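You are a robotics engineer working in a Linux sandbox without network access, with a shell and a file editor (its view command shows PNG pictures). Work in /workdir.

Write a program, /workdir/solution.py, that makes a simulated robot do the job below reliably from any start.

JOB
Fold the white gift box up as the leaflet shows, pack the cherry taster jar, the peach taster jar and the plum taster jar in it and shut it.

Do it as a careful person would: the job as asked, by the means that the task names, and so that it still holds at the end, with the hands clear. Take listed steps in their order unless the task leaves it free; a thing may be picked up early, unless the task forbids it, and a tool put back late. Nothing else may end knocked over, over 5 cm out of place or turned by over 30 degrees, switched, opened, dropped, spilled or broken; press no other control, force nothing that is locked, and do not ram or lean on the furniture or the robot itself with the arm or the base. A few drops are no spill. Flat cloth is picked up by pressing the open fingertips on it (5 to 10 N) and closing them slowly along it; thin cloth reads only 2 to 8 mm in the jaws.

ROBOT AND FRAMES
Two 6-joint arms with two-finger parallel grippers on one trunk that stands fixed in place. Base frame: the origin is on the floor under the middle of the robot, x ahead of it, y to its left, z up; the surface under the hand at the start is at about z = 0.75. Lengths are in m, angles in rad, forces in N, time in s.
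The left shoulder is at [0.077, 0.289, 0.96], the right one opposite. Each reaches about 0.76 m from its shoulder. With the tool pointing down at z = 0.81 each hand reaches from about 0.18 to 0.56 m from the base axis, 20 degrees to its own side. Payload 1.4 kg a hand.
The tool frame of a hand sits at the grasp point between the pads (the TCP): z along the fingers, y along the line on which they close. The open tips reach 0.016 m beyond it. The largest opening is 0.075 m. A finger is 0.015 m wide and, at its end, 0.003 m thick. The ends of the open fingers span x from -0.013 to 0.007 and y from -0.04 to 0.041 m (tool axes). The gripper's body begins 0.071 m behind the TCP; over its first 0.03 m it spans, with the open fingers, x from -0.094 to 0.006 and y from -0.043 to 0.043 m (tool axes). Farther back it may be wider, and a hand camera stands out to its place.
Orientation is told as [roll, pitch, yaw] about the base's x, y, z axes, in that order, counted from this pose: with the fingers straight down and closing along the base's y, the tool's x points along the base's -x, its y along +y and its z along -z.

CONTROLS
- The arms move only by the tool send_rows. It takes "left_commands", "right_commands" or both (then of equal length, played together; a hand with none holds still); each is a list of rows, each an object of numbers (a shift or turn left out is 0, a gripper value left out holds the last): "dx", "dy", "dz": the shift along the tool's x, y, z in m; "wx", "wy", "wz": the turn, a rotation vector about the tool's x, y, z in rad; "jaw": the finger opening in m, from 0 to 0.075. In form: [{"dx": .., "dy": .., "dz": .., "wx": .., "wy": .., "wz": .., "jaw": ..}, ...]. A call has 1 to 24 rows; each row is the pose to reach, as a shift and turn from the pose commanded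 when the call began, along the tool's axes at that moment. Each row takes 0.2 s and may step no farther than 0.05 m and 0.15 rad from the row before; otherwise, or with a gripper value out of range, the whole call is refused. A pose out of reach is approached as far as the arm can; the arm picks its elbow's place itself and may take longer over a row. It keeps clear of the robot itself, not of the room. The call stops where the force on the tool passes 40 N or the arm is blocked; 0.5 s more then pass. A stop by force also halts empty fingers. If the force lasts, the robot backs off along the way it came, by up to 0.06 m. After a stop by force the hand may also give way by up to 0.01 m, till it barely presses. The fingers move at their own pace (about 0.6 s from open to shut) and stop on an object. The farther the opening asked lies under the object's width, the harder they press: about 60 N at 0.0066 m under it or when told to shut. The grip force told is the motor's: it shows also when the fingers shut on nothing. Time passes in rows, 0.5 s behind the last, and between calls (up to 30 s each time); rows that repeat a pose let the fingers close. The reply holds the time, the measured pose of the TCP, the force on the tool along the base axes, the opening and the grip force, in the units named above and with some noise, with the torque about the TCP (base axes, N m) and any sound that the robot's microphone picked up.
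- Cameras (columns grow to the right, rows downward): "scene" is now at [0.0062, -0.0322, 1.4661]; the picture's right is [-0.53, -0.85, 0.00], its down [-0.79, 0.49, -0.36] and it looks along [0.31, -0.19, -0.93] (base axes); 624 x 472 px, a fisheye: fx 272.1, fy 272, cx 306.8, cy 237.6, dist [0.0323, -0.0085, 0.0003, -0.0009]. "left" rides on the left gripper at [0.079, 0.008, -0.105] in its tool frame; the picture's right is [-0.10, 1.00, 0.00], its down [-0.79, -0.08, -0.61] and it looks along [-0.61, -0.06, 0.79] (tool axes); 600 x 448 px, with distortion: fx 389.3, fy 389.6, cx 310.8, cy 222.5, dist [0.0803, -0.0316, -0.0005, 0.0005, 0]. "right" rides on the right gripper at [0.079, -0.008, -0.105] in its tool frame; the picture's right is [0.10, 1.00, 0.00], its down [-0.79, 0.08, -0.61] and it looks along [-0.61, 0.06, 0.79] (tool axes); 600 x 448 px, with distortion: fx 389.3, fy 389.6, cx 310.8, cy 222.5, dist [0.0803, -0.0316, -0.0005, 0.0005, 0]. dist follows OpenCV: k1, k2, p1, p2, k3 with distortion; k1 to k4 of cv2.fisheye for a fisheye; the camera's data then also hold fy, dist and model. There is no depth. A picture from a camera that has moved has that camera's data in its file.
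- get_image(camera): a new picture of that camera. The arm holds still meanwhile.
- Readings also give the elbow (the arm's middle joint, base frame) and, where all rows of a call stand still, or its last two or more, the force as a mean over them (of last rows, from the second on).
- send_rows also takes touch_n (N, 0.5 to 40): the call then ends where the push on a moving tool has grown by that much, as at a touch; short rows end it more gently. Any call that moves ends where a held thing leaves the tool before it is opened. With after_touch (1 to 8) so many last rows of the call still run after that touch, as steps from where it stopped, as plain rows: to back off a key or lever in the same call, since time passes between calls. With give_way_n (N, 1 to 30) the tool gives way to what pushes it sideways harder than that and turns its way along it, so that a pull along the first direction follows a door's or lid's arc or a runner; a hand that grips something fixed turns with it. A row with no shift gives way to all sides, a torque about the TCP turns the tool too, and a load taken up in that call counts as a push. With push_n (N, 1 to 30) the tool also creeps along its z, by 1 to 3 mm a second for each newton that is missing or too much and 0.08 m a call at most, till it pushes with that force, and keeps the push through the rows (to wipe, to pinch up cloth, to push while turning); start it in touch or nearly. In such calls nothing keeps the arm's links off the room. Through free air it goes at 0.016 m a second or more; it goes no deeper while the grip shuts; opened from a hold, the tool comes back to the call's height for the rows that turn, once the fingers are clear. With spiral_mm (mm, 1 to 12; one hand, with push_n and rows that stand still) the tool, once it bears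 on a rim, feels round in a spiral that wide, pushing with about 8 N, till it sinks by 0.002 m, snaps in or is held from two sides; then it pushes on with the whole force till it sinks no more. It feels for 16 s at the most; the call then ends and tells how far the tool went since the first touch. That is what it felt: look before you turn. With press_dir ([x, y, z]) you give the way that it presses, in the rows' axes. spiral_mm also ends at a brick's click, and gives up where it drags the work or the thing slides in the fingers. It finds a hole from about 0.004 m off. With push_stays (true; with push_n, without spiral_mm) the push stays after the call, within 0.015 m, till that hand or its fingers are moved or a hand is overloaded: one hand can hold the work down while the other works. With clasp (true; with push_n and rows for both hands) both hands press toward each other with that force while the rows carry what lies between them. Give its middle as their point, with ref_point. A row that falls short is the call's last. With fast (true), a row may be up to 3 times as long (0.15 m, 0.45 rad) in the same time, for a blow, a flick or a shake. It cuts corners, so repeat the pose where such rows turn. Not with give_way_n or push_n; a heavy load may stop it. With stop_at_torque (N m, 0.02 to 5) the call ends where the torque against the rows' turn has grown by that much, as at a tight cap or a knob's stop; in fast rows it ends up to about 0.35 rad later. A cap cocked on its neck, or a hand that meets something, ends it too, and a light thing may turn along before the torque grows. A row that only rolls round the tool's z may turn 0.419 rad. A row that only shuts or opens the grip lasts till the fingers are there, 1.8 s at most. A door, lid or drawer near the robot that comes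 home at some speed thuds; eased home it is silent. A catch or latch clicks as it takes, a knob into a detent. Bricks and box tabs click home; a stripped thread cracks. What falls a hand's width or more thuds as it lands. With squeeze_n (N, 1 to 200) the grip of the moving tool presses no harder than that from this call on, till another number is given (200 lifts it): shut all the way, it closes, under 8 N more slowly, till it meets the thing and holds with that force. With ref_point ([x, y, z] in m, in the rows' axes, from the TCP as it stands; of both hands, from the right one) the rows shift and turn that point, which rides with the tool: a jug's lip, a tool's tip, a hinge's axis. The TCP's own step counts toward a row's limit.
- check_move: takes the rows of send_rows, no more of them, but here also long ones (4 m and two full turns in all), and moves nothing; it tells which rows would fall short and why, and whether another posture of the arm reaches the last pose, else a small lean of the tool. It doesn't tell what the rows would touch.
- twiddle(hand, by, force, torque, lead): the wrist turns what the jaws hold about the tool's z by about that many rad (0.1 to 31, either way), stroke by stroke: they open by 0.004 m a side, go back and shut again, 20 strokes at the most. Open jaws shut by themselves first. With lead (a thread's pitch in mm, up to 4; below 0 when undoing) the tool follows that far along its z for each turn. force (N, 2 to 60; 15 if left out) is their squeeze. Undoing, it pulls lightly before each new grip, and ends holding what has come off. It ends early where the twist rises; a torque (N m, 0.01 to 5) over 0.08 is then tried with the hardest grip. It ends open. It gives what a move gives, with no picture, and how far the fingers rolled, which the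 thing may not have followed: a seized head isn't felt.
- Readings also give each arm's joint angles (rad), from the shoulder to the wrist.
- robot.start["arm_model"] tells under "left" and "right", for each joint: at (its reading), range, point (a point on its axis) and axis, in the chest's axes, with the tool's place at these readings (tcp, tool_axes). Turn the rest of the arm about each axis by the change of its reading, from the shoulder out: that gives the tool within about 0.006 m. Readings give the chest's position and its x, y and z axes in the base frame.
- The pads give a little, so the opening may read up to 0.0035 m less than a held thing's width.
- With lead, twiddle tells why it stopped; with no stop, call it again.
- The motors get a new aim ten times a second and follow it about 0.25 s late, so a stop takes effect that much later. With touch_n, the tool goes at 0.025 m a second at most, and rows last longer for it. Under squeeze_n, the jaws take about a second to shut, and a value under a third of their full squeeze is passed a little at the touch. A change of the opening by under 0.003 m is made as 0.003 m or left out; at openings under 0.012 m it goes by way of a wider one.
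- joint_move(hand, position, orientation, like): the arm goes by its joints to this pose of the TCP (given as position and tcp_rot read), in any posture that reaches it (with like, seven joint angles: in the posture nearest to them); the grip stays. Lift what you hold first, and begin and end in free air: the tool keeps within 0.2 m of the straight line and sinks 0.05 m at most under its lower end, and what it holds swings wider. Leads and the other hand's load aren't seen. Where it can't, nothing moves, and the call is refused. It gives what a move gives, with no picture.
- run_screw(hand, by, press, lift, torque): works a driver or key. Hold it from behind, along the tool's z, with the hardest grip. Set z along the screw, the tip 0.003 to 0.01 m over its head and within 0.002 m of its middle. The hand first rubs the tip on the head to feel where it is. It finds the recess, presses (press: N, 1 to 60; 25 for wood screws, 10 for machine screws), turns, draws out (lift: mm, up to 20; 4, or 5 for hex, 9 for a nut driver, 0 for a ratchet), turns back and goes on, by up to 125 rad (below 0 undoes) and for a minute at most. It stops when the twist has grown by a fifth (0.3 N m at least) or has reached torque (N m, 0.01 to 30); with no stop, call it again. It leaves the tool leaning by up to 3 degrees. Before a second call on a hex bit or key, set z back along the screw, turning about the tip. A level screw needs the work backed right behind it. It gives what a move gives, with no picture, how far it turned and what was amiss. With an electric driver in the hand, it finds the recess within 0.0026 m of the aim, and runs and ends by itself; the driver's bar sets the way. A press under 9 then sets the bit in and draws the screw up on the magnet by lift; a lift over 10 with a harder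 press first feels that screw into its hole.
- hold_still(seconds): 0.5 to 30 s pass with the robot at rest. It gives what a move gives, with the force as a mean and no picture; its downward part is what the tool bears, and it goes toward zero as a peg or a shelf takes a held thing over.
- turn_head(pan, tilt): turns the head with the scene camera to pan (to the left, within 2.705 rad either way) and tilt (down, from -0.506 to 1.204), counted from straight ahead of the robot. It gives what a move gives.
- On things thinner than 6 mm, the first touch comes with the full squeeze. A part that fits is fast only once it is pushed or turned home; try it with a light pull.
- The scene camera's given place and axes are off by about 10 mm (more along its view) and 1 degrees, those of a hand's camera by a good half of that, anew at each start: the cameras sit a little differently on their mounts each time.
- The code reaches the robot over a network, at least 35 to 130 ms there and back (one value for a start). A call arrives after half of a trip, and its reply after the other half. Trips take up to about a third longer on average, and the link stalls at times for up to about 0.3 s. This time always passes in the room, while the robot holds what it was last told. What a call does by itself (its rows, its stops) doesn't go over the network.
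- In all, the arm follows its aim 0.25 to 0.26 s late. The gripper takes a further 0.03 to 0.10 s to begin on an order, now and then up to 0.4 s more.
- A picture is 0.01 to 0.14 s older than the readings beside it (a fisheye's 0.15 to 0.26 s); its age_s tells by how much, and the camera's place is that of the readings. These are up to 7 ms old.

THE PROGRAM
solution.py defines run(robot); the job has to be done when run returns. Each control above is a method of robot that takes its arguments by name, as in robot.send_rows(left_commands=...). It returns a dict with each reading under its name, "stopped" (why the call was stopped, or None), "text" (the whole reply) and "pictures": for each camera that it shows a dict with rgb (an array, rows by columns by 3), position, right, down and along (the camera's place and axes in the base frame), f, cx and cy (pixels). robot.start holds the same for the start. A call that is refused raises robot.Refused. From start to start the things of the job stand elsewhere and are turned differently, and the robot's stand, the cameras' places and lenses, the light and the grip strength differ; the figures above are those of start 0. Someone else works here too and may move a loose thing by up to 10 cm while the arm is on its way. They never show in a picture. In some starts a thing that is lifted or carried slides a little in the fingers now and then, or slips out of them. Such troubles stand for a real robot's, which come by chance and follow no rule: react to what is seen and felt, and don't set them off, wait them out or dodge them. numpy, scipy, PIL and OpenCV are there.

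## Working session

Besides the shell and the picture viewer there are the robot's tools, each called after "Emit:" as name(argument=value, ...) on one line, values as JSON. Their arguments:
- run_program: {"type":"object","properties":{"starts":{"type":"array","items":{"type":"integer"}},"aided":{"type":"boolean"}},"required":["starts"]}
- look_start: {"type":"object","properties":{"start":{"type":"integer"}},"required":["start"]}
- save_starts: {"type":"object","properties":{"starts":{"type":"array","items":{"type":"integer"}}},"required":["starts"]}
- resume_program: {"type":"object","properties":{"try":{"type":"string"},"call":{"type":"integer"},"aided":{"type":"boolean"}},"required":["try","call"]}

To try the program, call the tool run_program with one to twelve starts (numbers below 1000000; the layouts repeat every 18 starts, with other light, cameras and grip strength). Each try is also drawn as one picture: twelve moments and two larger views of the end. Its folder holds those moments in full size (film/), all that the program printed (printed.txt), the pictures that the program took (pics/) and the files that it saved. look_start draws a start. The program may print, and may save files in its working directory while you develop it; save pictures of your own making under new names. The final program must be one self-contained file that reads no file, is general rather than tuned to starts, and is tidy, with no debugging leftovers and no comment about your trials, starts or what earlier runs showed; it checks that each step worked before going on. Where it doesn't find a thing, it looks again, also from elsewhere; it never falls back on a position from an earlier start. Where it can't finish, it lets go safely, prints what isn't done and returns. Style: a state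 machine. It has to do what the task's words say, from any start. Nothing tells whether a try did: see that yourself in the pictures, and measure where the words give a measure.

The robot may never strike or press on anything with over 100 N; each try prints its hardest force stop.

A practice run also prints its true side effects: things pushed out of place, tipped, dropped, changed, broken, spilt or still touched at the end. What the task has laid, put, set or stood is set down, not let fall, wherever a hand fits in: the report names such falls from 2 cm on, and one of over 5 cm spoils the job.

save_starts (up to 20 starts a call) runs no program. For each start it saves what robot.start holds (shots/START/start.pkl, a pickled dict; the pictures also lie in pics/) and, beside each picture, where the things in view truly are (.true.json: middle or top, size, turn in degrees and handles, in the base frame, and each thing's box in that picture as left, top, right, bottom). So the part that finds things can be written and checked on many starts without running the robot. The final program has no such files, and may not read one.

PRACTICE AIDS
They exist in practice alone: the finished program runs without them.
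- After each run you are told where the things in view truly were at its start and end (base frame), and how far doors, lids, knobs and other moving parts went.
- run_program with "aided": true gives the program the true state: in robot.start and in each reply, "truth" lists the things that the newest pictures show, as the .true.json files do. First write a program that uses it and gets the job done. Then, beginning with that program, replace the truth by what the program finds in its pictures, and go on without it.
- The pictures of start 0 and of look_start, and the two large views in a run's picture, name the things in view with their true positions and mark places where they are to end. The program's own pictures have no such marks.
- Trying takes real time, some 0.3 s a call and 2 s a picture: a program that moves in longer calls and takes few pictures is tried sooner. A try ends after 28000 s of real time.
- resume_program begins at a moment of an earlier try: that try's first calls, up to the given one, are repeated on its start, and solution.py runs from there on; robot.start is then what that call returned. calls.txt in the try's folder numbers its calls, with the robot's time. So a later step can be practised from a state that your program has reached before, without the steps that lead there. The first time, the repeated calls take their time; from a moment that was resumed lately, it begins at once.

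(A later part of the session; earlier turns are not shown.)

```bash
cd /workdir; cat src/motions.py
```

```text
# ---------------------------------------------------------------- motions of one hand at the box

LEAN, ROLL = (-1.0, 1.0), (-4.0, 4.0)
TURN = [LEAN, LEAN, ROLL]
HOVER = 7 * MM
READY, HOLD, WORK, LEAVE = 0, 10, 20, 30
WINGS = ("wing", 1), ("wing", -1)


def raised(T, height):
    return shifted(T, height * EZ)


class Motion:
    """A family of ways for a hand: the bounds of its numbers and, for given numbers, its keys, flaws and rooms."""
    laden = False

    def flaws(self, *numbers):
        return []

    def rooms(self, *numbers):
        return []

    def strain(self, *all_keys):
        return []


def inside(names, x, y):
    """How far, in millimetres, a place on the flat blank lies within one of some panels."""
    return -np.min([PANELS[INDEX[name]].beyond(np.array([x, y]) * MM) for name in names], 0) / MM


class Press(Motion):
    """The shut fingertips push a panel down: a lying one on the table, or one whose outer face is up on what bears it."""

    def __init__(self, box, panel, xs, ys, force, lying=True):
        self.now, self.box, self.panel, self.force = box.local(), box.flat(panel if lying else "floor"), panel, force
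        self.height, self.narrow = (7 if lying else -4), panel[0] == "top"
        self.bounds = [xs, ys] + TURN

    def keys(self, x, y, *turned):
        R = tool_turn(*turned)
        T = placed(R, self.box.spot(self.panel, x, y, self.height))
        touch = raised(placed(R, self.now.spot(self.panel, x, y, self.height)), MM)
        above = backed(touch, 35 * MM)
        return [Key(HOLD, above, 0, self.now), Key(HOLD, touch, 0, self.now, rest=int(self.narrow), exact=self.narrow),
                Key(HOLD + 1, T, 0, self.box, self.force, speed=0.06, rest=2), Key(LEAVE, T, 0, None), Key(LEAVE, above, 0, None)]

    def flaws(self, x, y, lean_x, lean_y, roll):
        return [1.5 * lean_x, 1.5 * lean_y] + [5 * lean_x, 3 * lean_y, 4 * np.sin(roll)] * self.narrow

    def strain(self, held, work=()):
        """How the other hand's push tends to spin the box about this hold."""
        return [np.cross(apply(key.T, TIP) - apply(held[2].T, TIP), key.force)[..., 2] / (12 * MM * norm(self.force)) for key in work]


class Drag(Motion):
    """One of two hands that press lightly on the lying card and slide it over the table; they go on by what it lags behind them."""
    LAG = 12 * MM

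    def __init__(self, box, stops):
        self.now, self.box, self.stops = box.local(), box.flat(), stops
        self.lying = [p.name for p, corners in zip(PANELS, self.box.corners()) if corners[:, 2].max() < CARD]
        self.bounds = [(-0.21, 0.21), (-0.1, 0.25)] + TURN * 2

    def keys(self, x, y, *turned):
        start, end = np.array(turned[:3]), np.array(turned[3:])
        tips = [rotate(stop, vec(x, y, HOVER)) + stop[:3, 3] for stop in self.stops]
        length = norm(np.diff(tips, axis=0)).sum(0)[..., None]
        tips.append(tips[-1] + unit(tips[-1] - tips[-2]) * length * (0.12 + self.LAG / (length + self.LAG)))
        poses = [placed(tool_turn(*start + t * (end - start)), tip) for t, tip in zip(np.linspace(0, 1, len(tips)), tips)]
        boxes = [self.box.at(stop) for stop in self.stops + self.stops[-1:]]
        keys = [Key(READY, backed(poses[0], 50 * MM), 0, self.now), Key(HOLD, poses[0], 0, boxes[0], -8 * EZ, speed=0.06, rest=1)]
        for T, box, way in zip(poses[1:], boxes[1:], np.diff(tips, axis=0)):
            keys.append(Key(WORK, T, 0, box, 2 * way / (norm(way)[..., None] + 5 * MM) - 8 * EZ, speed=0.07))
        return keys + [Key(WORK, T, 0, box, -5 * EZ, rest=1), Key(LEAVE, T, 0, box), Key(LEAVE, backed(T, 50 * MM), 0, box)]

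    def flaws(self, x, y, *turned):
        return [turned[i] for i in (0, 1, 3, 4)] + [0.5 * (turned[2] - turned[5])]

    def rooms(self, x, y, *turned):
        return [inside(self.lying, x / MM, y / MM) / 9]

    def strain(self, one, other):
        return [np.minimum(norm(apply(one[1].T, TIP) - apply(other[1].T, TIP)) - 0.21, 0) / 0.03]


class Pry(Motion):
    """A finger's pad pushes against the front wall's cut edge and lifts it by friction, turning the floor about the back crease."""
    JAW, LEAN = 40 * MM, 9 * DEG

    def __init__(self, box, push):
        self.states, self.push = [box.folded({"back": a}).flat("back") for a in (0, 10, 21, 32, 44)], push
        self.bounds = [(-78, 78), (0.02, 0.25), (-1, 1)]

    def keys(self, x, heel, flip):
        R, pad = tool_turn(heel * np.sign(flip), self.LEAN, np.pi * (flip < 0)), vec(0, -np.sign(flip) * self.JAW / 2, TIP[2])
        at = lambda box, beyond: placed(R, box.spot("front", x, -112.4 - beyond, 0) + HOVER * EZ, pad)
        flat, last, touched = self.states[0], self.states[-1], ("front",)
        outside, edge = at(flat, 12), at(flat, 0)
        keys = [Key(WORK, raised(outside, 30 * MM), self.JAW, flat), Key(WORK, outside, self.JAW, flat, -4.5 * EZ, speed=0.06, rest=1),
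                Key(WORK, edge, self.JAW, flat, [0, 5, -6], touched, speed=0.04),
                Key(WORK, edge, self.JAW, flat, [0, self.push, -5], touched, speed=0.04)]
        keys += [Key(WORK, at(box, 0), self.JAW, box, rotate(box.T, [0, self.push, -0.5]), touched, speed=0.04) for box in self.states[1:]]
        return keys + [Key(WORK, at(last, 12), self.JAW, last, speed=0.08)]

    def flaws(self, x, heel, flip):
        return [5 * (heel - 0.1)]

    def rooms(self, x, heel, flip):
        return [(abs(x) - 14) / 7]


class Sweep(Motion):
    """The shut fingertips push on a panel's outer face and turn it about its crease; the long lid they also lead back."""

    def __init__(self, box, crease, start, end, angle, press=1.0, touched=(), early=False):
        self.now, self.box, self.crease, self.press = box.local(), box.flat(), crease, press
        self.early, self.touched = early, (crease,) + touched
        first = max(box[crease] + 5, 25)
        self.states = [self.box.folded({crease: a}) for a in np.linspace(first, angle, int((angle - first) / 36) + 2)]
        self.bounds = start + TURN + end + TURN

    def keys(self, *numbers):
        k = INDEX[self.crease]
        start, end = np.array(numbers[:5]), np.array(numbers[5:])
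        keys = self.entry(*start)
        for box, t in zip(self.states, np.linspace(0, 1, len(self.states))):
            x, y, *turned = np.r_[start[:2] + t * t * (end - start)[:2], start[2:] + t * (end - start)[2:]]
            R, normal, out = tool_turn(*turned), box.frames[k, :3, 2], rotate(box.frames[k], PANELS[k].out)
            wedge = np.clip(-R[..., 2] @ normal, 0, 0.7)[..., None]
            push = PANELS[k].moment / ((vec(x, y, 0) * MM - PANELS[k].pivot) @ PANELS[k].out)[..., None]
            T = placed(R, box.spot(self.crease, x, y, -4))
            stage = HOLD + 1 if self.early and t == 0 else WORK
            keys.append(Key(stage, T, 0, box, push * (normal - wedge * out) * (1 if t else 0.6), self.touched, speed=0.08))
        if self.crease == "back":
            away = [Key(WORK, key.T, 0, key.box, touched=key.touched) for key in keys[-2::-1]]
        else:
            away = [Key(WORK, backed(T, 20 * MM), 0, box, touched=self.touched), Key(WORK, backed(T, 75 * MM), 0, box)]
        return keys + [Key(WORK, T, 0, box, normal * push * self.press, self.touched, rest=5, dwell=12 * (self.press > 1))] + away

    def entry(self, x, y, *turned):
        """The way behind the panel, along the fingers."""
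        box, stage = (self.now, READY) if self.early else (self.box, WORK)
        R = tool_turn(*turned)
        inside = box.spot(self.crease, x, y, -18)
        inside[..., 2] = np.maximum(inside[..., 2], HOVER)
        T = placed(R, inside)
        return [Key(stage, backed(T, 50 * MM), 0, box), Key(stage, backed(T, 20 * MM), 0, box, speed=0.08), Key(stage, T, 0, box, speed=0.08)]

    def flaws(self, *numbers):
        return [0.5 * (a - b) for a, b in zip(numbers[2:5], numbers[7:])]

    def rooms(self, *numbers):
        start, end = np.array(numbers[:2]), np.array(numbers[5:7])
        notch = [(x * np.sign(start[0]) - 14) / 8 for x in (start[0], end[0])] * (self.crease == "front")
        return notch + [inside(self.touched, *start + t * (end - start)) / 4 + 1 * (t > 0) for t in np.linspace(0, 1, 5)]


class Stroke(Motion):
    """The shut fingertips lead an ear round, low down and near its end, where its wall yields least."""
    LEVER = 40

    def __init__(self, box, ear, angle):
        self.box, self.ear = box.flat(), ear
        self.states = [self.box.folded({ear: a}) for a in np.linspace(box[ear] + 5, angle, int((angle - box[ear]) / 28) + 2)]
        self.bounds = [(11, 24)] + TURN * 2

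    def keys(self, height, *turned):
        k, start, end = INDEX[self.ear], np.array(turned[:3]), np.array(turned[3:])
        x, y = self.ear[1] * (89.6 + self.LEVER), np.sign(PANELS[k].outline[0, 1]) * (51.5 + height)
        at = lambda box, t, gap: placed(tool_turn(*start + t * (end - start)), box.spot(self.ear, x, y, -gap))
        T, touch = at(self.box, 0, 17), dict(touched=(self.ear,), depth=12 * MM, speed=0.07)
        keys = [Key(WORK, backed(T, 60 * MM), 0, self.box), Key(WORK, backed(T, 25 * MM), 0, self.box, **touch), Key(WORK, T, 0, self.box, **touch)]
        for box, t in zip(self.states, np.linspace(0, 1, len(self.states))):
            T, push = at(box, t, 6), box.frames[k, :3, 2] * PANELS[k].moment / (self.LEVER * MM)
            keys.append(Key(WORK, T, 0, box, push * min(0.4 + 3 * t, 1), **touch))
        away = at(box, 1, 10)
        return keys + [Key(WORK, T, 0, box, push, rest=2, **touch), Key(WORK, away, 0, box, **touch), Key(WORK, raised(away, 30 * MM), 0, box, **touch),
                       Key(WORK, raised(away, 65 * MM), 0, box)]

    def flaws(self, height, *turned):
        return [(height - 14) / 8] + [0.4 * (a - b) for a, b in zip(turned[:3], turned[3:])]


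class Pinch(Motion):
    """The fingers take a panel by its faces and lead it through some states of the box.

    Each stop is a state, a force, the point where that acts (None: at the fingers) and how long to stay.
    In a double wall, further panels lie behind the one that is taken.
    """
    OPEN, REACH = 26 * MM, 85 * MM

    def __init__(self, box, panels, xs, ys, ways, stops, holds=False, behind=()):
        self.now, self.panels, self.stops, self.holds, self.behind = box.local(), panels, stops, holds, behind
        self.bounds = [xs, ys, ways, (-1, 1)]

    def keys(self, x, y, way, flip):
        along, across = vec(np.cos(way), np.sin(way), 0), vec(0, 0, np.sign(flip))
        grip = pose(np.stack([np.cross(across, along), across, along], -1), vec(x, y, 4.7 if self.behind else 1.5) * MM)
        at = lambda box: box.frames[INDEX[self.panels[0]]] @ grip
        held = dict(touched=self.panels + self.behind, depth=self.REACH)
        T, stage = at(self.now), HOLD if self.holds else WORK
        keys = [Key(stage, backed(T, 65 * MM), self.OPEN, self.now), Key(stage, T, self.OPEN, self.now, speed=0.08, rest=1),
                Key(stage, T, 0, self.now, **held, rest=5, squeeze_n=40)]
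        for box, force, point, dwell in self.stops:
            T = at(box)
            torque = np.zeros(3) if point is None else np.cross(point - apply(T, TIP), force)
            keys.append(Key(stage, T, 0, box, force, **held, torque=torque, speed=0.12, dwell=dwell))
        keys += [Key(LEAVE, T, 0, None, **held, speed=0.12)] * self.holds
        return keys + [Key(LEAVE, T, self.OPEN, None, rest=2), Key(LEAVE, backed(T, 65 * MM), self.OPEN, None)]

    def flaws(self, x, y, way, flip):
        return [0.5 * (way - np.mean(self.bounds[2]))]

    def rooms(self, x, y, way, flip):
        return [inside(self.panels, x + d * np.cos(way), y + d * np.sin(way)) / 5 for d in (-8, 12)] + [(abs(x) - 14) / 7] * ("front" in self.panels)


class Roll(Motion):
    """One finger raises a side flap and rolls it over; the other comes down outside it, and the two work its tab into the slot."""
    # Outer wall, wall top and inner wall; the opening; the push along the flap's normal and downward.
    WAY = [((60, 10, 10), 14 * MM, 2.0, 0), ((88, 13, 13), 45 * MM, 2.2, 0), ((90, 30, 22), WIDE, 4.0, 0), ((90, 48, 32), WIDE, 3.5, 1),
           ((90, 60, 45), WIDE, 0, 4.5), ((90, 68, 52), 46 * MM, 0, 4.5), ((90, 80, 65), 30 * MM, 0, 4)]

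    def __init__(self, box, side):
        self.box, self.side = box.flat(), side
        self.flap = [(name, side) for name in ("outer", "top", "inner")]
        self.ears = {(name, side): 90 for name in ("front ear", "back ear")}
        self.touch = dict(touched=self.flap + list(self.ears), speed=0.06, persist=3)
        self.deep = dict(self.touch, depth=85 * MM)
        self.curl = sum(box[name] for name in self.flap)
        self.states = [self.state(step[0]) for step in self.WAY]
        self.pushed, self.jammed, self.shut = map(self.state, [(78, 50, 60), (90, 95, 63), (90, 80, 100)])
        self.bounds = [(-25, 25), (-0.2, 0.7), (-0.9, 0.9), (-0.8, 0.8), (-1, 1)]

    def state(self, angles):
        return self.box.folded({**dict(zip(self.flap, angles)), **self.ears})

    def keys(self, y, lean, first, last, flip):
        s = self.side
        turned = lambda lean, t: turn(vec(0, s * lean, 0)) @ tool_turn(0, first + t * (last - first), np.sign(flip) * np.pi / 2)
        pad = lambda jaw: vec(0, s * np.sign(flip) * jaw / 2, TIP[2])

        def on_flap(box, jaw, t, gap):
            angle = max(sum(box[name] for name in self.flap), 105) * DEG
            along, normal = vec(s * np.cos(angle), 0, np.sin(angle)), vec(-s * np.sin(angle), 0, np.cos(angle))
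            tip = box.spot(self.flap[2], s * 221, y, 0) - 19 * MM * along - gap * MM * normal
            return placed(turned(lean * (1 - t), t), tip, pad(jaw)), normal

        def behind_wall(box, lean, gap):
            return placed(turned(lean, 1), box.spot(self.flap[0], s * 148, y, -gap), -pad(62 * MM) + 2 * TIP)

        T, keys, begin = placed(turned(0, 1), vec(s * 90, y, 13) * MM), [], len(self.WAY)
        if self.curl < 85:
            jaw, begin = self.WAY[0][1], 0
            start = on_flap(self.box, jaw, 0, 22)[0]
            keys = [Key(WORK, raised(start, 45 * MM), jaw, self.box), Key(WORK, start, jaw, self.box),
                    Key(WORK, on_flap(self.box, jaw, 0, 5)[0], jaw, self.box, **self.touch)]
        elif self.curl < 245:
            start, begin = behind_wall(self.box, 0.65, 9), 5
            keys = [Key(WORK, backed(start, 50 * MM), 62 * MM, self.box), Key(WORK, start, 62 * MM, self.box, **self.touch),
                    Key(WORK, behind_wall(self.pushed, 0.35, 0), 62 * MM, self.pushed, -2 * s * EX, **self.touch)]
        for i, (box, (_, jaw, push, down)) in list(enumerate(zip(self.states, self.WAY)))[begin:]:
            pushed, normal = on_flap(box, jaw, min(i / 4, 1), 3 * (i < 4))
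            keys.append(Key(WORK, pushed, jaw, box, push * normal - down * EZ, **(self.touch if i < 4 else self.deep)))
        clear = Key(WORK, backed(T, 85 * MM), 24 * MM, self.shut)
        if keys:
            keys.append(Key(WORK, shifted(T, -s * 9 * MM * EX), 30 * MM, self.jammed, -6 * EZ, **self.deep, rest=3))
        return (keys or [clear, Key(WORK, T, 24 * MM, self.shut, **self.deep)]) + self.clinch(T) + [clear]

    def clinch(self, T):
        """Squeeze the tab over its slot, hold it there lightly so that it can sink, and rub the inner wall down."""
        key = lambda T, jaw, down, rest, **more: Key(WORK, T, jaw * MM, self.shut, -down * EZ, **self.deep, rest=rest, **more)
        tilted, couple = placed(turn(-self.side * 3 * DEG * EY) @ T[..., :3, :3], apply(T, TIP)), -self.side * 0.3 * EY
        high = raised(T, 8 * MM)
        rub = [key(high, 20, 0, 1), key(high, 9, 0, 5), key(T, 9, 8, 2)]
        return [key(T, 0, 1, 9, squeeze_n=30), key(raised(tilted, 6 * MM), 13, 0, 4, torque=couple),
                key(tilted, 13, 3.5, 3, torque=couple)] + 3 * rub + [key(T, 24, 0, 1)]

    def flaws(self, y, lean, first, last, flip):
        return [y / 15, lean, first - last, last]


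class Ferry(Motion):
    """The fingers take a standing jar from its sides and stand it on the box's floor; either half may be left out.

    The jar is lowered a little aside of its place, clear of its neighbour, and then moved up to it.
    """
    HOLD_AT, PAD = 27 * MM, vec(-3, 0, 3) * MM

    def __init__(self, box, source, target, aside=0, lean=(0, 0.6)):
        self.box, self.source, self.target = box.flat().folded({"lid": min(box["lid"], -5)}), source, target
        self.laden, self.aside = source is None, aside
        self.bounds = [lean, ROLL, (-0.15, 0.15), (0, 0.14), (-1, 1)]

    def keys(self, lean, first, last, tip, flip):
        def grasp(foot, roll, tip=0):
            R = turn(vec(tip, 0, 0)) @ turn(vec(0, 0, roll))
            return placed(R @ tool_turn(lean, 0, 0), foot + rotate(R, self.HOLD_AT * EZ), self.PAD)

        keys, held = [], 2 * JAR_RADIUS
        holding = lambda T, *force, **pace: Key(WORK, T, 0, self.box, *force, gap=held, **pace)
        if self.source is not None:
            T = grasp(self.source, first)
            keys += [Key(WORK, raised(T, 50 * MM), WIDE, self.box), Key(WORK, T, WIDE, self.box, speed=0.08, rest=1, exact=True),
                     holding(T, rest=6, squeeze_n=40), holding(raised(T, 50 * MM), speed=0.08)]
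            for key in keys:
                key.fixed = True
        if self.target is not None:
            T = grasp(self.target, last + np.pi * (flip < 0), tip)
            beside = shifted(T, self.aside * EX)
            keys += [holding(raised(beside, 80 * MM)), holding(raised(beside, 48 * MM), speed=0.08, rest=1, exact=True),
                     holding(raised(beside, 6 * MM), speed=0.04, rest=1, exact=True), holding(raised(T, 4 * MM), speed=0.03, rest=1, exact=True),
                     holding(T, -2.5 * EZ, speed=0.03, rest=2), Key(WORK, T, held + 10 * MM, self.box, speed=0.03, rest=3),
                     Key(WORK, raised(T, 70 * MM), held + 10 * MM, self.box, speed=0.08)]
        return keys

    def flaws(self, lean, first, last, tip, flip):
        return [2 * lean, 8 * last, 10 * tip]


class Crimp(Motion):
    """One finger pushes a half-folded flap of the lid over, the other passes behind the lid, and the two squeeze the crease."""
    # The lid's lean and the flap's angle; the finger's lever; the spare opening; the push.
    TUCK_WAY = [(13, 72, 39, 33, 4), (17, 98, 39, 18, 4.5), (17, 118, 37, 0, 5)]
    WING_WAY = [(7, 88, 27, 25, 3.5), (7, 108, 26, 10, 5), (7, 125, 26, 0, 5), (7, 143, 27, -1, 3)]

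    def __init__(self, box, flap, most=None):
        self.box, self.flap = box.flat(), flap
        self.panel, self.side = PANELS[INDEX[flap]], flap != "tuck" and flap[1]
        self.way = (self.WING_WAY + [(7, most, 28, -1.5, 1.5)] if self.side else self.TUCK_WAY)[int(box[flap] > 75):]
        self.push = vec(-0.85 * self.side, 0.15, -0.25) if self.side else -EZ
        place, lean = ((160, 178), sorted((-0.5 * self.side, -1.5 * self.side))) if self.side else ((-45, 45), (-0.7, 0.7))
        self.bounds = [place, lean, (-0.4, 0.4), (-0.3, 0.3), (-1, 1)]

    def keys(self, place, lean_x, lean_y, roll, flip):
        R = tool_turn(lean_x, lean_y, roll) @ turn(vec(0, 0, np.pi * (flip < 0)))

        def at(box, lever, jaw, gap):
            x, y, _ = np.moveaxis(self.panel.pivot / MM + lever * self.panel.out + np.multiply.outer(place, abs(self.panel.axis)), -1, 0)
            return placed(R, box.spot(self.flap, x, y, -gap), vec(0, -np.sign(flip) * jaw / 2, TIP[2]))

        touch = dict(touched=("lid", self.flap), depth=60 * MM, speed=0.06, squeeze_n=20, persist=3)
        T = at(self.box, self.way[0][2], WIDE, 7)
        keys = [Key(WORK, backed(T, 45 * MM), WIDE, self.box), Key(WORK, T, WIDE, self.box, **touch)]
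        for step in self.way:
            lid, angle, lever, spare, push = step
            box, jaw = self.box.folded({"lid": lid, self.flap: angle}), (lever * np.sin(angle * DEG) + 3.5 + spare) * MM
            T = at(box, lever, jaw, 1)
            keys.append(Key(WORK, T, jaw, box, push * self.push, **touch, rest=3 * (angle > 90), dwell=8 * (step is self.way[-1])))
        box = self.box.folded({self.flap: 0.6 * angle})
        T = at(box, lever, WIDE, 9)
        return keys + [Key(WORK, T, WIDE, box, **touch, rest=2), Key(WORK, backed(T, 55 * MM), WIDE, box)]

    def flaws(self, place, lean_x, lean_y, roll, flip):
        return [(place - np.mean(self.bounds[0])) / np.ptp(self.bounds[0]) * 2, 3 * (lean_x + self.side), 4 * lean_y, 6 * roll]


class Shut(Motion):
    """The fingers squeeze the tuck toward the lid, lead it in behind the front wall and let it go; one of them pushes the lid down."""
    # Lid and tuck; for the fingers on the tuck and on the lid, the distance from the ridge and from the card; the push forward and down.
    WAY = [(13, 88, (41, 1), (4, 22), 0, 3), (18, 108, (41, 1), (22, 9), 0.3, 4.3), (23, 120, (40, 0), (33, 0), 0.5, 4.5),
           (38, 121, (40, 0), (35, 0), 0.5, 4.5), (52, 121, (40, 0), (36, 0), 0.3, 4), (62, 120, (39, 0), (36, 0), 0, 4),
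           (70, 104, (22, 4), (36, 1), 0, 4.5), (78, 96, (8, 20), (36, 1), 0, 6), (90, 90, (3, 24), (36, 1), 0, 11)]

    def __init__(self, box):
        self.box, self.tucked = box.flat(), box["lid"] > 58 and box["lid"] + box["tuck"] > 160
        self.bounds = [(-40, 40), (-0.9, 0.9), (-0.9, 0.9), (-1, 1)]

    def keys(self, x, first_lean, last_lean, flip):
        def at(box, front, back, t):
            behind = box.spot("lid", x, 211.4 - back[0], -back[1])
            across = box.spot("tuck", x, 211.4 + front[0], -front[1]) - behind
            jaw, slope = np.minimum(norm(across), WIDE), np.arctan2(-across[..., 2], -across[..., 1])
            R = turn(vec(slope, 0, 0)) @ tool_turn(first_lean + t * (last_lean - first_lean), 0, 0) @ turn(vec(0, 0, np.pi * (flip < 0)))
            return placed(R, behind + across / 2), jaw

        def state(lid, tuck):
            wings = {("wing", s): max(self.box["wing", s], min(45 + lid, 88)) for s in (1, -1)}
            return self.box.folded({"lid": max(lid, self.box["lid"]), "tuck": tuck, **wings})

        touch = dict(touched=("lid", "tuck"), depth=45 * MM, speed=0.06, squeeze_n=25, persist=3)
        T, jaw = at(self.box, (0, 20), (36, 8), 1) if self.tucked else at(self.box, (40, 7), (-18, 30), 0)
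        keys = [Key(WORK, backed(T, 45 * MM), jaw, self.box), Key(WORK, T, jaw, self.box, **touch)]
        for i, (lid, tuck, front, back, ahead, down) in list(enumerate(self.WAY))[7 * self.tucked:]:
            box = state(lid, tuck)
            T, jaw = at(box, front, back, min(i / 5, 1))
            keys.append(Key(WORK, T, jaw, box, vec(0, -ahead, -down), **touch, rest=3 * (i in (1, 2, 5)), dwell=15 * (lid == 90)))
        return keys + [Key(WORK, raised(T, 4 * MM), jaw, box, **touch), Key(WORK, raised(T, 60 * MM), jaw, box)]

    def flaws(self, x, first_lean, last_lean, flip):
        return [x / 20, 2 * first_lean, 2 * last_lean, 2 * (first_lean - last_lean)]
```

```bash
cd /workdir; cat src/jobs.py src/find.py
```

```text
LID_PARTS = ("lid", "tuck") + WINGS
ALONG_WALL = (-80, 80)


def pry_job(box):
    return Press(box, "back", ALONG_WALL, (60, 100), vec(0, -3, -21)), Pry(box, 10.5)


def pried(box, front):
    """The flat box as it will lie after prying, its front wall at an angle."""
    lifted = box.folded({"back": 9, "front": front}).flat("back")
    return lifted.at(box.seat() @ lifted.T)


def raise_front_job(box):
    return (Press(box, "floor", ALONG_WALL, (-25, 10), vec(0, -2, -21)),
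            Sweep(box, "front", [ALONG_WALL, (-105, -98)], [ALONG_WALL, (-102, -98)], 70, early=True))


def raise_back_job(box):
    return (Press(box, "floor", ALONG_WALL, (-30, 20), -20 * EZ),
            Sweep(box, "back", [(-100, 100), (170, 258)], [(-75, 75), (140, 250)], 110, touched=LID_PARTS))


def crease_back_job(box):
    stops = []
    for back, lid, along, down in ((80, 2, 0.7, 3), (105, 2, 1.3, 5), (130, 2, 0.8, 7.5), (153, -3, 0.3, 10), (125, 0, 0.5, 3), (90, 2, 0, 1)):
        state = box.flat().folded({"back": back, "lid": lid})
        stops.append((state, vec(0, -along, -down), state.spot("lid", 0, 126, 0), 12 * (down == 10)))
    return (Pinch(box, LID_PARTS, (-110, 110), (180, 210), (-np.pi, 0), stops),)


def crease_front_job(box):
    return (Press(box, "floor", ALONG_WALL, (12, 32), vec(0, -3.5, -21)),
            Sweep(box, "front", [ALONG_WALL, (-105, -98)], [ALONG_WALL, (-99, -94)], 168, 2.2))


def ear_job(box, wall, side):
    return Press(box, "floor", ALONG_WALL, (-35, 35), -20 * EZ), Stroke(box, (wall + " ear", side), 160)


def pinch_front(box, states, downs, xs=(-72, 72)):
    stops = [(state, -down * EZ, None, 0) for state, down in zip(states, downs)]
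    return (Pinch(box, ("front",), xs, (-92, -80), (0.6, np.pi - 0.6), stops),)


def pinch_side(box, side, states):
    behind = tuple((name, side) for name in ("top", "inner", "front ear", "back ear"))
    ways = np.pi * (side > 0) + np.sort(side * np.array([0.2, -0.8]))
    stops = [(state, -0.5 * EZ, None, 0) for state in states]
    return (Pinch(box, (("outer", side),), sorted((side * 138, side * 144)), (-38, -15), ways, stops, behind=behind),)


def move_jobs(box, stops):
    """Ways to take the box through some seats: a flat one is dragged, a limp one lifted, a stiff one slid."""
    flat = box.flat()
    if box["back"] < 35:
        return [(Drag(box, stops), Drag(box, stops))]
    if min(box["outer", 1], box["outer", -1]) > 80:
        states = [flat.at(stop) for stop in stops]
        return [pinch_front(box, states, [0.5] * len(stops)), pinch_side(box, 1, states), pinch_side(box, -1, states)]
    states = [flat.at(raised(stop, 28 * MM)) for stop in stops]
    if box["front"] < 60:
        states = [(state, 0 * EZ, None, 0) for state in states] + [(flat.at(stops[-1]), -EZ, None, 0)]
        return [(Pinch(box, LID_PARTS, (-110, 110), (150, 250), (-np.pi, 0), states),)]
    states += [flat.at(stops[-1]).folded({"front": a}) for a in (90, 86)]
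    return [pinch_front(box, states, [0] * len(stops) + [1.5, 1.5])]


def tilt_job(box, side):
    outer = ("outer", side)
    angles = list(np.linspace(box[outer], 62, 4)[1:]) + [30]
    states = [box.folded({outer: a, "front": 86}).flat(outer) for a in angles] + [box.folded({outer: 30, "front": a}).flat() for a in (90, 86)]
    return pinch_front(box, states, [3.5, 4, 4.5, 1, 1, 1], sorted((side * 25, side * 72)))


def roll_job(box, side):
    held = lambda back, lid: box.flat().folded({"back": back, "lid": lid})
    stops = [(held(88, 8), vec(0, -0.5, -2), None, 0), (held(90, -3), vec(0, -2.2, -14), None, 0)]
    return Pinch(box, LID_PARTS, sorted((-side * 80, side * 10)), (135, 197), (-np.pi, 0), stops, holds=True), Roll(held(90, -8), side)


def press_side(box, side, force, ys=(-30, 30)):
    return Press(box, ("top", side), (side * 158.5,) * 2, ys, -force * EZ, lying=False)


def wing_job(box, side):
    wing, flat = ("wing", side), box.flat()
    stops = [(flat.folded({wing: a}), -1.5 * EZ, None, 10 * (a > 110)) for a in (40, 80, 115, 70) if a > min(box[wing], 65)]
    ways = sorted((-np.pi / 2, -np.pi / 2 - side * 1.9))
    return press_side(box, -side, 12), Pinch(box, (wing,), sorted((side * 102, side * 122)), (150, 185), ways, stops)


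def tuck_job(box, most=72):
    stops = []
    for lid, tuck in ((13, 20), (16, 45), (16, most), (7, 0.6 * most)):
        state = box.flat().folded({"lid": lid, "tuck": tuck})
        stops += [(state, -3 * (lid > 10) * EZ, None, 10 * (tuck == most))] * int(tuck > min(box["tuck"], 40))
    return (Pinch(box, ("tuck",), (-68, 68), (228, 254), (-np.pi, 0), stops),)


def crimp_tuck_job(box):
    return (Crimp(box, "tuck"),)


def crimp_wing_job(box, side):
    return press_side(box, -side, 19, (-15, 15)), Crimp(box, ("wing", side), 152 if box["wing", side] < 76 else 160)


def shut_job(box):
    return (Shut(box),)


# ---------------------------------------------------------------- finding things from above

def path_samples(corners, step=5 * MM):
    """Points along an anticlockwise path, and its outward normals."""
    points, normals = [], []
    for a, b in zip(np.array(corners[:-1], float), np.array(corners[1:], float)):
        t = np.arange(step / 2, norm(b - a), step) / norm(b - a)
        points += list(a + t[:, None] * (b - a))
        normals += [unit([b[1] - a[1], a[0] - b[0]])] * len(t)
    return np.array(points), np.array(normals)


def blank_outline():
    beside = np.c_[EDGE_POINT + 4 * MM * EDGE_NORMAL].T
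    free = np.min([p.beyond(beside) for p in PANELS], 0) > 0
    return EDGE_POINT[free], EDGE_NORMAL[free]


TRAY = np.array([120, 260, 11]) * MM
LEAFLET = np.array([420, 200, 270]) * MM
BLANK_OUTLINE = blank_outline()
TRAY_OUTLINE = path_samples(TRAY[:2] / 2 * [(-1, -1), (1, -1), (1, 1), (-1, 1), (-1, -1)])
LEAFLET_FOOT = path_samples([(0.08, 0.23), (0, 0.21), (0, -0.21), (0.08, -0.23)])
TABLE_CORNER = path_samples([(0, 0.9), (0, 0), (0.55, 0)], 10 * MM)


class Plan:
    """A picture laid out on a level, as if seen from straight above."""
    STEP = 4 * MM
    XS, YS = np.arange(0.05, 1.0, STEP), np.arange(-0.7, 0.8, STEP)

    def __init__(self, sight, height):
        grid = vec(self.XS[:, None], self.YS, TABLE + height)
        self.red, self.green, self.blue = np.log(np.moveaxis(sight.view.sample(grid, T=sight.T), -1, 0) + np.float32(8))
        self.clear = sight.view.sample(grid, 1 - sight.hidden, sight.T)

    def match(self, feature, contrast, outline, yaws, blur=1.0, allowed=None):
        """The best place of an outline within which a feature is higher than outside, and the share that fits."""
        smooth = cv2.GaussianBlur(feature, (0, 0), blur)
        slope = np.array(np.gradient(smooth)) * 2.5 * blur
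        slope *= self.clear / np.maximum(np.hypot(*slope), contrast)
        size = 2 * int(norm(outline[0]).max() / self.STEP) + 5
        best = -1, None
        for yaw in yaws:
            points, normals = (v @ turn(yaw * EZ)[:2, :2].T for v in outline)
            kernels = np.zeros((size, size, 2), np.float32)
            np.add.at(kernels, tuple((points / self.STEP + size // 2).round().astype(int).T), -normals / len(points))
            score = sum(cv2.filter2D(slope[i], -1, kernels[..., i], borderType=cv2.BORDER_CONSTANT) for i in (0, 1))
            if allowed is not None:
                score *= allowed
            i, j = np.unravel_index(score.argmax(), score.shape)
            if score[i, j] > best[0]:
                best = score[i, j], on_table(self.XS[i], self.YS[j], yaw)
        return best


def find_blank(sight):
    plan = Plan(sight, CARD)
    return plan.match(plan.blue, 0.15, BLANK_OUTLINE, np.arange(-180, 180, 2.5) * DEG, 1.3)


def find_tray(sight):
    plan = Plan(sight, TRAY[2])
    return plan.match(plan.red - plan.green, 0.25, TRAY_OUTLINE, np.arange(-90, 90, 2.5) * DEG)


def find_table(sight):
    """The table's near right corner; the table lies along its x and y."""
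    plan = Plan(sight, 0)
    plan.clear[plan.XS < 0.215] *= 0.3
    return plan.match(plan.red - plan.blue, 0.25, TABLE_CORNER, np.arange(-60, 60, 1.5) * DEG, 2)


def find_leaflet(sight, table):
    """The middle of the leaflet's foot; the leaflet leans along its x."""
    plan = Plan(sight, 0)
    depth = apply(inv(table), vec(plan.XS[:, None], plan.YS, TABLE))[..., 0]
    return plan.match(plan.blue, 0.25, LEAFLET_FOOT, heading(table) + np.arange(-30, 31, 1.5) * DEG, 1.3, (depth > 0.3) & (depth < 0.7))


JAR_RADIUS, JAR_HEIGHT = 21 * MM, 38 * MM
# How much darker than its white label each jar's lid is, in the logarithms of red, green and blue.
LIDS = {"cherry": (0.4, 1.15, 1.15), "peach": (0.0, 0.35, 1.1), "plum": (0.65, 1.0, 0.75)}


def find_jar(sight, name, around, span):
    """The foot of the standing jar with this lid, within a span of a place on the level it stands on, and how clearly it shows."""
    step = max(MM, span / 130)
    axis = np.arange(-span, span, step)
    grid = around + vec(axis[:, None], axis, JAR_HEIGHT)
    colour = np.log(sight.view.sample(grid, T=sight.T) + np.float32(8))
    reach = int(JAR_RADIUS / step)
    clear = cv2.erode(sight.view.sample(grid, 1 - sight.hidden, sight.T), np.ones((reach, reach)), borderValue=0) > 0.5
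    patch = vec(*np.ogrid[-reach:reach + 1, -reach:reach + 1]) * step / MM
    tint, best = unit(LIDS[name]).astype(np.float32), (0, around)
    mean = lambda mask: cv2.filter2D(colour, -1, mask / np.float32(mask.sum()))
    for yaw in np.arange(0, 180, 15) * DEG:
        along, across = np.moveaxis(patch @ turn(yaw * EZ)[:2, :2], -1, 0)
        label, lid = mean((abs(along) < 14.5) & (abs(across) < 6)), norm(patch) < 19
        darker = np.array([label - mean(lid & (s * across > 7) & (t * along > 0)) for s in (1, -1) for t in (1, -1)])
        depth = darker @ tint
        score = (depth - 2.5 * norm(darker - depth[..., None] * tint)).mean(0) - 1.5 * depth.std(0)
        i, j = np.unravel_index((score * clear).argmax(), score.shape)
        if score[i, j] * clear[i, j] > best[0]:
            best = score[i, j], grid[i, j] - JAR_HEIGHT * EZ
    return best
```

```bash
cd /workdir; sed -n 55,128p src/geo.py; cat tools/common.py; cat tools/ideal.py
```

```text
            Panel(("wing", s), "lid", (81.6 * s, 0), out, flip(wing, s), (8,)),
            Panel(("outer", s), "floor", (93.3 * s, 0), out,
                  flip([(93.3, -52.8), (154.3, -52.8), (154.3, 52.8), (93.3, 52.8)], s), (1, 3)),
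            Panel(("top", s), ("outer", s), (154.3 * s, 0), out,
                  flip([(154.3, -49), (160.8, -49), (160.8, 49), (154.3, 49)], s), (1, 3)),
            Panel(("inner", s), ("top", s), (160.8 * s, 0), out, flip(inner, s), (7,))]
    return panels


PANELS = make_panels()
INDEX = {p.name: i for i, p in enumerate(PANELS)}
CREASE_AXES = np.array([p.axis for p in PANELS])


class Box:
    """The pose of the box's floor, the angle of every crease, and where these carry each panel."""

    def __init__(self, T, angles=None):
        self.T = T
        self.angles = np.zeros(len(PANELS)) if angles is None else np.array(angles, float)
        frames = [T]
        for p, R in zip(PANELS[1:], turn(CREASE_AXES * self.angles[:, None])[1:]):
            frames.append(frames[INDEX[p.parent]] @ pose(R, p.pivot - R @ p.pivot))
        self.frames = np.array(frames)

    def __getitem__(self, name):
        return self.angles[INDEX[name]] / DEG

    def folded(self, changes):
        angles = self.angles.copy()
        for name, degrees in changes.items():
            angles[INDEX[name]] = degrees * DEG
        return Box(self.T, angles)

    def at(self, T):
        return Box(T, self.angles)

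    def spot(self, name, x, y, z):
        """Where a point of a panel is, given in millimetres on the flat blank; z is 0 on its outer face."""
        return rotate(self.frames[INDEX[name]], vec(x, y, z) * MM) + self.frames[INDEX[name], :3, 3]

    def corners(self):
        return [apply(F, np.c_[p.outline, np.zeros(len(p.outline))]) for p, F in zip(PANELS, self.frames)]

    def rim(self):
        """Points along all panels' outlines, those at the floor's corners first."""
        return np.vstack([self.corners()[0], rotate(self.frames[EDGE_PANEL[::5]], vec(*EDGE_POINT[::5].T, 0)) + self.frames[EDGE_PANEL[::5], :3, 3]])

    def seat(self):
        """Where the floor lies when it is pressed flat on the table."""
        normal = self.T[:3, 2]
        level = turn(unit(np.cross(normal, EZ)) * np.arccos(min(normal[2], 1))) @ self.T[:3, :3]
        low = np.array([0, -np.sign(self.T[2, 1]) * 51.5 * MM, 0])
        return on_table(*(apply(self.T, low) - level @ low)[:2], heading(level))

    def flat(self, name="floor"):
        """The box in the frame of its seat, with one panel lying on the table."""
        return self.at(inv(self.frames[INDEX[name]]) @ self.T)

    def local(self):
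        return self.at(inv(self.seat()) @ self.T)

    @cached_property
    def raised(self):
        return [(p, F) for p, F, corners in zip(PANELS, inv(self.frames).astype(np.float32), self.corners()) if corners[:, 2].max() > CARD]

    def distance(self, pts, touched=(), free=False):
        """How far points (3 by n) in the seat's frame are from the table and from every raised panel."""
        nearest = pts[2] - np.float32(CARD / 2)
        for p, F in self.raised:
            flat = F[:3, :3] @ pts + F[:3, 3:]
            gap = np.hypot(np.maximum(p.beyond(flat), 0), flat[2] - CARD / 2)
            nearest = np.minimum(nearest, gap + free if p.name in touched else gap)
        return nearest - CARD / 2
import sys,pickle,json,glob,os
for _f in ('kin','cam','geo','track','look','find','plan','rig','step','motions','jobs','cal','cell','main','dbg'): exec(open(f'/workdir/src/{_f}.py').read())
np.set_printoptions(precision=3,suppress=True,linewidth=200)
def start(s): return pickle.load(open(f'/workdir/shots/{s}/start.pkl','rb'))
from PIL import Image
def loadpic(f):
    d=json.load(open(f.replace('.png','.json'))); d['rgb']=np.array(Image.open(f).convert('RGB')); return View(d)
def save(img,f='view/a.png'): Image.fromarray(img).save('/workdir/'+f)
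def tile(ims,cols=3,scale=1):
    h=max(i.shape[0] for i in ims); w=max(i.shape[1] for i in ims); cols=min(cols,len(ims))
    M=np.zeros((h*((len(ims)+cols-1)//cols),w*cols,3),np.uint8)
    for i,im in enumerate(ims): M[h*(i//cols):h*(i//cols)+im.shape[0],w*(i%cols):w*(i%cols)+im.shape[1]]=im
    return M if scale==1 else cv2.resize(M,None,fx=scale,fy=scale,interpolation=cv2.INTER_AREA if scale<1 else cv2.INTER_CUBIC)
def overlay(v,box,T,im=None,col=(0,255,0),text=''):
    im=v.rgb.copy() if im is None else im
    k,X=visible_edges(box,v,T)[:2]
    if len(k):
        for p in v.project(X,T): cv2.circle(im,(int(round(p[0]*4)),int(round(p[1]*4))),4,col,-1,cv2.LINE_AA,2)
    cv2.putText(im,text,(3,14),0,0.5,(255,255,0),1)
    return im
exec(open('/workdir/tools/fake.py').read())
def cell_from(f,cls=None):
    d=pickle.load(open(f,'rb')); fk=Fake(0)
    for k,v in zip(('left','right'),d['arms']): fk.T[k]=v[3]; fk.gap[k]=v[4]
    return restore(fk,d,cls)
def load_sight(d,T,hidden):
    v=View.__new__(View); v.__dict__.update(d); s=Sight(v,T,np.zeros((0,4))); s.hidden=hidden.astype(np.float32); return s
def load_look(f):
    d=pickle.load(open(f,'rb')); sights=[]
    for v,T,h in d['sights']:
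        v=dict(v,rgb=cv2.imdecode(v['rgb'],1)); sights.append(load_sight(v,T,np.frombuffer(zlib.decompress(h),bool).reshape(v['rgb'].shape[:2])))
    run=os.path.dirname(f); n=int(re.findall(r'\d+',os.path.basename(f))[0])
    cps=sorted(glob.glob(run+'/cp*.pkl'),key=lambda g:abs(int(re.findall(r'\d+',os.path.basename(g))[0])-n))
    d['cell']=cell_from(cps[0]); d['sights']=sights; d['expected']=Box(*d['expected']); TRUE.clear(); TRUE.update(d['true']); d['truth']=true_box()
    return d
def numbered(pat): return sorted(glob.glob(pat),key=lambda g:(os.path.dirname(g),int(re.findall(r'\d+',os.path.basename(g))[0])))
def pic_file(run,st,call):
    d=f'/workdir/runs/{run}_start{st}'; calls=[int(l.split()[0]) for l in open(d+'/calls.txt') if 'get_image' in l]
    fs=[f for f in numbered(d+'/pics/*.png')][3:]
    return fs[calls.index(call)]
def rgb_of(f): return np.array(Image.open(f).convert('RGB'))
# the state machine with ideal outcomes, for seats and reach
exec(open('/workdir/tools/common.py').read())
class Ideal(Packer):
    def on_inspect(self):
        b=self.box; lying='back' if 2<b['back']<35 else 'floor'
        f=Box(np.eye(4),b.angles).flat(lying); self.box=f.at(b.seat()@f.T)
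        if self.real:
            for arm in sorted(self.arms,key=lambda arm:-arm.tool[2,3]):
                g=None if arm.laden else self.viewpoint(arm,self.loose,[self.box])
                if g is None: self.park(arm); self.log.append('noview')
                else: self.travel(arm,g,keep_other=False)
        return State.PLAN
    def shapes(self,arms): return None
    def disturbed(self,s): return False
    def approach(self,ch):
        if self.real: return Packer.approach(self,ch)
        return ch.arms[0]
    def park(self,*arms):
        if self.real: Packer.park(self,*arms)
    def perform(self,ch):
        if self.real: return Packer.perform(self,ch)
        seat=self.box.seat()
        for k in ch.keys[0]:
            if k.box: self.box=k.box.at(seat@k.box.T)
    def on_fold(self):
        ch=self.choice; self.log.append('%s%s:%s%.0f/%.1f'%('!'*(not ch.good),'+'.join(short(k) for k in list(self.step.outcome)[:1]),ch.arms[0].side[0],ch.cost,ch.room))
        if not ch.good and VERBOSE: explain(ch)
        r=Packer.on_fold(self)
        if self.step.latches: self.clicked.add(self.step)
        return r
    def plan_move(self,goal):
        ch=Packer.plan_move(self,goal)
        if ch is None: self.log.append("NOMOVE"); return None
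        end=self.box.seat()@[k.box for k in ch.keys[0] if k.box][-1].T
        st=np.array([self.box.seat()@k.box.seat() for k in ch.keys[0] if k.box]); room=self.seat_room(st).min()
        self.log.append('>(%.2f,%.2f,%d)%s%s'%(*end[:2,3],heading(end)/DEG,'~'*int(apart(end,goal)>0.01),'' if room>0.5 else 'ROOM%.1f'%room)); return ch
    def on_pick_jar(self):
        ch=self.choice; self.log.append('%sjar:%s%.0f/%.1f'%('!'*(not ch.good),ch.arms[0].side[0],ch.cost,ch.room))
        if not ch.good and VERBOSE: explain(ch)
        self.packed[self.wanted]=self.delivery()[0]; del self.jars[self.wanted]; return State.PLAN
    def worn_out(self,w,m): return Packer.worn_out(self,w,m)
def layout(s,real=False):
    f=[g for g in numbered(f'/workdir/runs/0[7-9][0-9]_start{s}/cp*.pkl') if '/07'+'0' not in g and '/071' not in g][0]
    c=cell_from(f,Ideal); c.real=real; c.log=[]; return c
if __name__=='__main__' and len(sys.argv)>1:
    VERBOSE=int(os.environ.get('V',0))
    for s in map(int,sys.argv[1:]):
        c=layout(s,bool(os.environ.get('REAL'))); t=time.time(); c.counts['troubles']=22; c.run(State.PLAN)
        print('== %d %.0fs moves %d sim %.0f:'%(s,time.time()-t,sum(x[0]=='>' for x in c.log),c.rig.robot.robot.clock),' '.join(c.log),flush=True)
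```

```bash
cd /workdir; W=170 python3 tools/log.py 075 28 | cut -c1-170 | head -150
```

```text
117 cal  box(.353 .257 .750 y-78 t0) |  (359 254 y-78 t0)
117 P lift floor off table: l 29 .15 cpu 28 -> (.40 .24 -106)
170 L.93  (.395 .246 y-98) E-6,3 
170 P lift floor off table: l 16 .60 cpu 10 -> (.42 .27 -80)
206 L.91  (.426 .268 y-88) E-5,2 
206 P lift floor off table: l 10 1.46 cpu 22 -> (.40 .22 143)
257 L.94  (.420 .293 y-131) E-7,3 
257 P lift floor off table: l 4 1.56 cpu 6 -> (.39 .23 145)
288 L.94  (.422 .353 y-148) E-6,2 
288 P lift floor off table: l 10 .80 cpu 21 -> (.42 .21 -34)
339 L.89  (.348 .315 y-123) E-5,2 
339 P lift floor off table: l 10 1.56 cpu 10 -> (.39 .17 32)
375 L.92  (.327 .327 y-92) E-5,2 
375 P lift floor off table: l 8 1.58 cpu 5 -> (.39 .18 27)
406 L.93  (.361 .272 y-44) E-6,3 
406 P lift floor off table: l 3 1.50 cpu 4 -> (.40 .18 22)
433 L.89  (.390 .204 y-3) E-6,3 
433 P lift floor off table: l 1 1.26 cpu 4 -> (.40 .17 19)
460 L.94  (.387 .179 y9) E-6,3 
460 P lift floor off table: l 10 1.37 cpu 1
466 TEXT n184 stopped in row 3 (left hand): force on tool passed its limit at 40 N (the readings are from after stop); commanded pose is now measured one F [-.3, -.3, -.1
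fold: a move was stopped: stopped in row 3 (left hand): force on tool passed its limit at 40 N (the readings are from after stop); commanded pose is now measured one
484 L.91  (.387 .179 y9) E-6,3 
484 P lift floor off table: l 11 1.42 cpu 1
512 L.88 B=6 (.386 .180 y9) E-7,4 
512 P raise front wall: l 16 .82 cpu 4
551 L.90 F=41 (.387 .179 y9) E-6,2 
551 P raise back wall: r 4 .80 cpu 13 -> (.39 .08 30)
597 L.86  (.394 .090 y29) E-5,3 
597 P raise back wall: r 2 1.04 cpu 6
642 L.91 B=51 (.391 .091 y31) E-5,3 
642 P crease front wall: l 0 1.54 cpu 2
692 L.91 F=96 rfe=-43 lfe=-43 (.391 .091 y31) E-5,3 
692 P crease back wall: l 2 1.47 cpu 3 -> (.46 .13 -5)
724 L.86 F=86 (.464 .131 y-6) E-6,4 
724 P crease back wall: l 0 1.50 cpu 0
771 L.84 B=85 rbe=-8 lbe=-8 (.466 .134 y-5) E-7,4 
771 P fold right front ear in: l 26 .79 cpu 12 -> (.33 .04 -71)
817 L.90 B=80 (.324 .037 y-72) E-6,3 
817 P fold right front ear in: l 16 .78 cpu 5
857 L.91 rfe=91 (.324 .038 y-72) E-6,4 
857 P fold right back ear in: l 12 .72 cpu 4
896 L.91 B=65 rbe=86 (.324 .038 y-72) E-6,4 
896 P fold left front ear in: r 13 .78 cpu 13 -> (.37 .07 -103)
937 L.88  (.365 .069 y-104) E-6,2 
937 P fold left front ear in: r 9 .80 cpu 4
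976 L.87 lfe=90 (.365 .068 y-104) E-6,1 
976 P fold left back ear in: r 9 .73 cpu 4
1011 L.85 lbe=91 (.365 .069 y-104) E-6,2 
1011 P raise right side wall: r 0 1.39 cpu 0
1041 L.87 rO=24 (.371 .068 y-104) E-5,3 
1041 P raise left side wall: l 0 1.68 cpu 0
1070 L.87 lO=22 (.370 .069 y-104) E-5,3 
1070 P roll right side wall over: l 19 .60 cpu 16 -> (.34 .08 -77)
1112 L.90  (.345 .074 y-78) E-7,4 
1112 P roll right side wall over: l 19 .61 cpu 6
1157 TEXT n473 stopped in row 6 (right hand): held thing left tool; commanded pose is now measured one F [-1.3, .6, 1.3] [.1, -1.7, .6]
1158 TEXT n474 stopped in row 1 (right hand): held thing left tool; commanded pose is now measured one F [.8, .4, -.4] [2.8, 4.0, .4]
1159 TEXT n475 stopped in row 1 (right hand): held thing left tool; commanded pose is now measured one F [.2, -.3, -.2] [-.9, -.4, -2.2]
1170 TEXT n481 heard: click
1185 L.88 B=89 rbe=90 rO=89 rT=86 rI=94 (.339 .074 y-79) E-6,4 
1185 P roll left side wall over: r 24 .59 cpu 12 -> (.36 -.05 -89)
1225 L.87  (.362 -.046 y-90) E-5,3 
1225 P roll left side wall over: r 24 .56 cpu 5
1266 TEXT n522 stopped in row 6 (left hand): held thing left tool; commanded pose is now measured one F [-3.1, 5.2, .7] [1.2, -.7, -.4]
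1272 TEXT n525 heard: click
1299 L.83 lO=89 lT=86 lI=94 (.362 -.045 y-89) E-4,4 
1299 P cherry: r 8 .75 cpu 6 -> (.37 .06 -123)
1329 L.82  (.372 .064 y-123) E-5,3 
1329 P cherry: r 5 .75 cpu 1
1335 jar cherry .02 [ .542 -.011  .754] true [[.483, -.128, .775]]
1341 jar cherry .22 [ .442 -.12   .754] true [[.483, -.128, .775]]
1341 jar cherry .50 [ .517 -.174  .754] true [[.483, -.128, .775]]
1349 jar cherry .26 [ .527 -.174  .754] true [[.483, -.128, .775]]
1358 L.80  (.371 .063 y-123) E-6,2 
1358 P cherry: r 115 .02 cpu 8
1374 jar cherry .27 [ .527 -.179  .754] true [[.483, -.128, .775]]
1384 P cherry: r 4 .79 cpu 0
1404 jar cherry .01 [.376 .027 .753] true [[.483, -.128, .775]]
1410 jar cherry .29 [.362 .056 .753] true [[.483, -.128, .775]]
1418 jar cherry .11 [.36  .053 .753] true [[.483, -.128, .775]]
1427 jar cherry .21 [.362 .054 .753] true [[.483, -.128, .775]]
1437 jar cherry .06 [.363 .052 .753] true [[.483, -.128, .775]]
1444 jar cherry .07 [.431 .071 .753] true [[.483, -.128, .775]]
1449 jar cherry .31 [.362 .054 .753] true [[.483, -.128, .775]]
1455 jar cherry .15 [.361 .058 .753] true [[.483, -.128, .775]]
1461 jar cherry .03 [.256 .076 .753] true [[.483, -.128, .775]]
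1468 jar cherry .17 [.362 .056 .753] true [[.483, -.128, .775]]
1480 L.82  (.371 .063 y-123) E-6,2 
1480 P peach: r 6 .72 cpu 1
1490 jar peach 1.14 [ .515 -.099  .754] true [[.518, -.102, .773]]
1501 P peach: r 4 .72 cpu 0
1520 jar peach 1.02 [.393 .1   .753] true [[.397, .098, .772]]
1520 P plum: r 6 .77 cpu 1
1529 jar plum .08 [ .541 -.14   .754] true [[.367, .053, .772]]
1534 jar plum .04 [ .577 -.055  .754] true [[.367, .053, .772]]
1534 jar plum 1.19 [.363 .057 .753] true [[.367, .053, .772]]
1542 jar plum .14 [.369 .077 .753] true [[.367, .053, .772]]
1549 jar plum 1.26 [.36  .057 .753] true [[.367, .053, .772]]
1557 L.83  (.371 .063 y-123) E-6,2 
1557 P fold right wing: l 5 1.00 cpu 6 -> (.36 .02 -87)
1587 L.85  (.362 .027 y-88) E-5,2 
1587 P fold right wing: l 3 1.11 cpu 1
1633 L.89 rW=68 (.363 .028 y-87) E-5,3 
1633 P fold left wing: r 7 .86 cpu 2
1683 L.88 lW=69 (.366 .027 y-88) E-5,3 
1683 P fold tuck: r 4 .80 cpu 4 -> (.40 .11 -126)
1713 L.81  (.401 .106 y-125) E-6,2 
1713 P fold tuck: r 2 .72 cpu 1
1754 L.75 L=9 TK=39 lW=58 (.409 .104 y-126) E-6,2 lW-10
1754 P crease tuck: l 1 1.56 cpu 0
1790 L.80 TK=70 lW=67 (.407 .107 y-126) E-6,3 
1790 P crease right wing: l 16 .69 cpu 3
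1841 L.75 rW=93 (.408 .106 y-125) E-6,2 
1841 P crease left wing: r 13 1.39 cpu 7 -> (.36 .06 -116)
1841 P crease left wing: r 12 1.39 cpu 5 -> (.36 .05 -113)
1841 P crease left wing: r 29 .78 cpu 3
1925 L.79 lW=98 (.407 .107 y-125) E-6,4 rI+9
1925 P shut lid: r 2 1.54 cpu 1
1973 L.78 L=88 TK=100 rW=16 (.404 .104 y-126) E-6,-1 TK+11 rW-77 rT-8 rI+9
The box is folded, packed and shut.
1982 END [] F=89 L=92 TK=88 lfe=89 lO=90 lT=86 lI=93 lW=95 rT=94 rW=93 (410 105 y-126 t0) cpu 591
```

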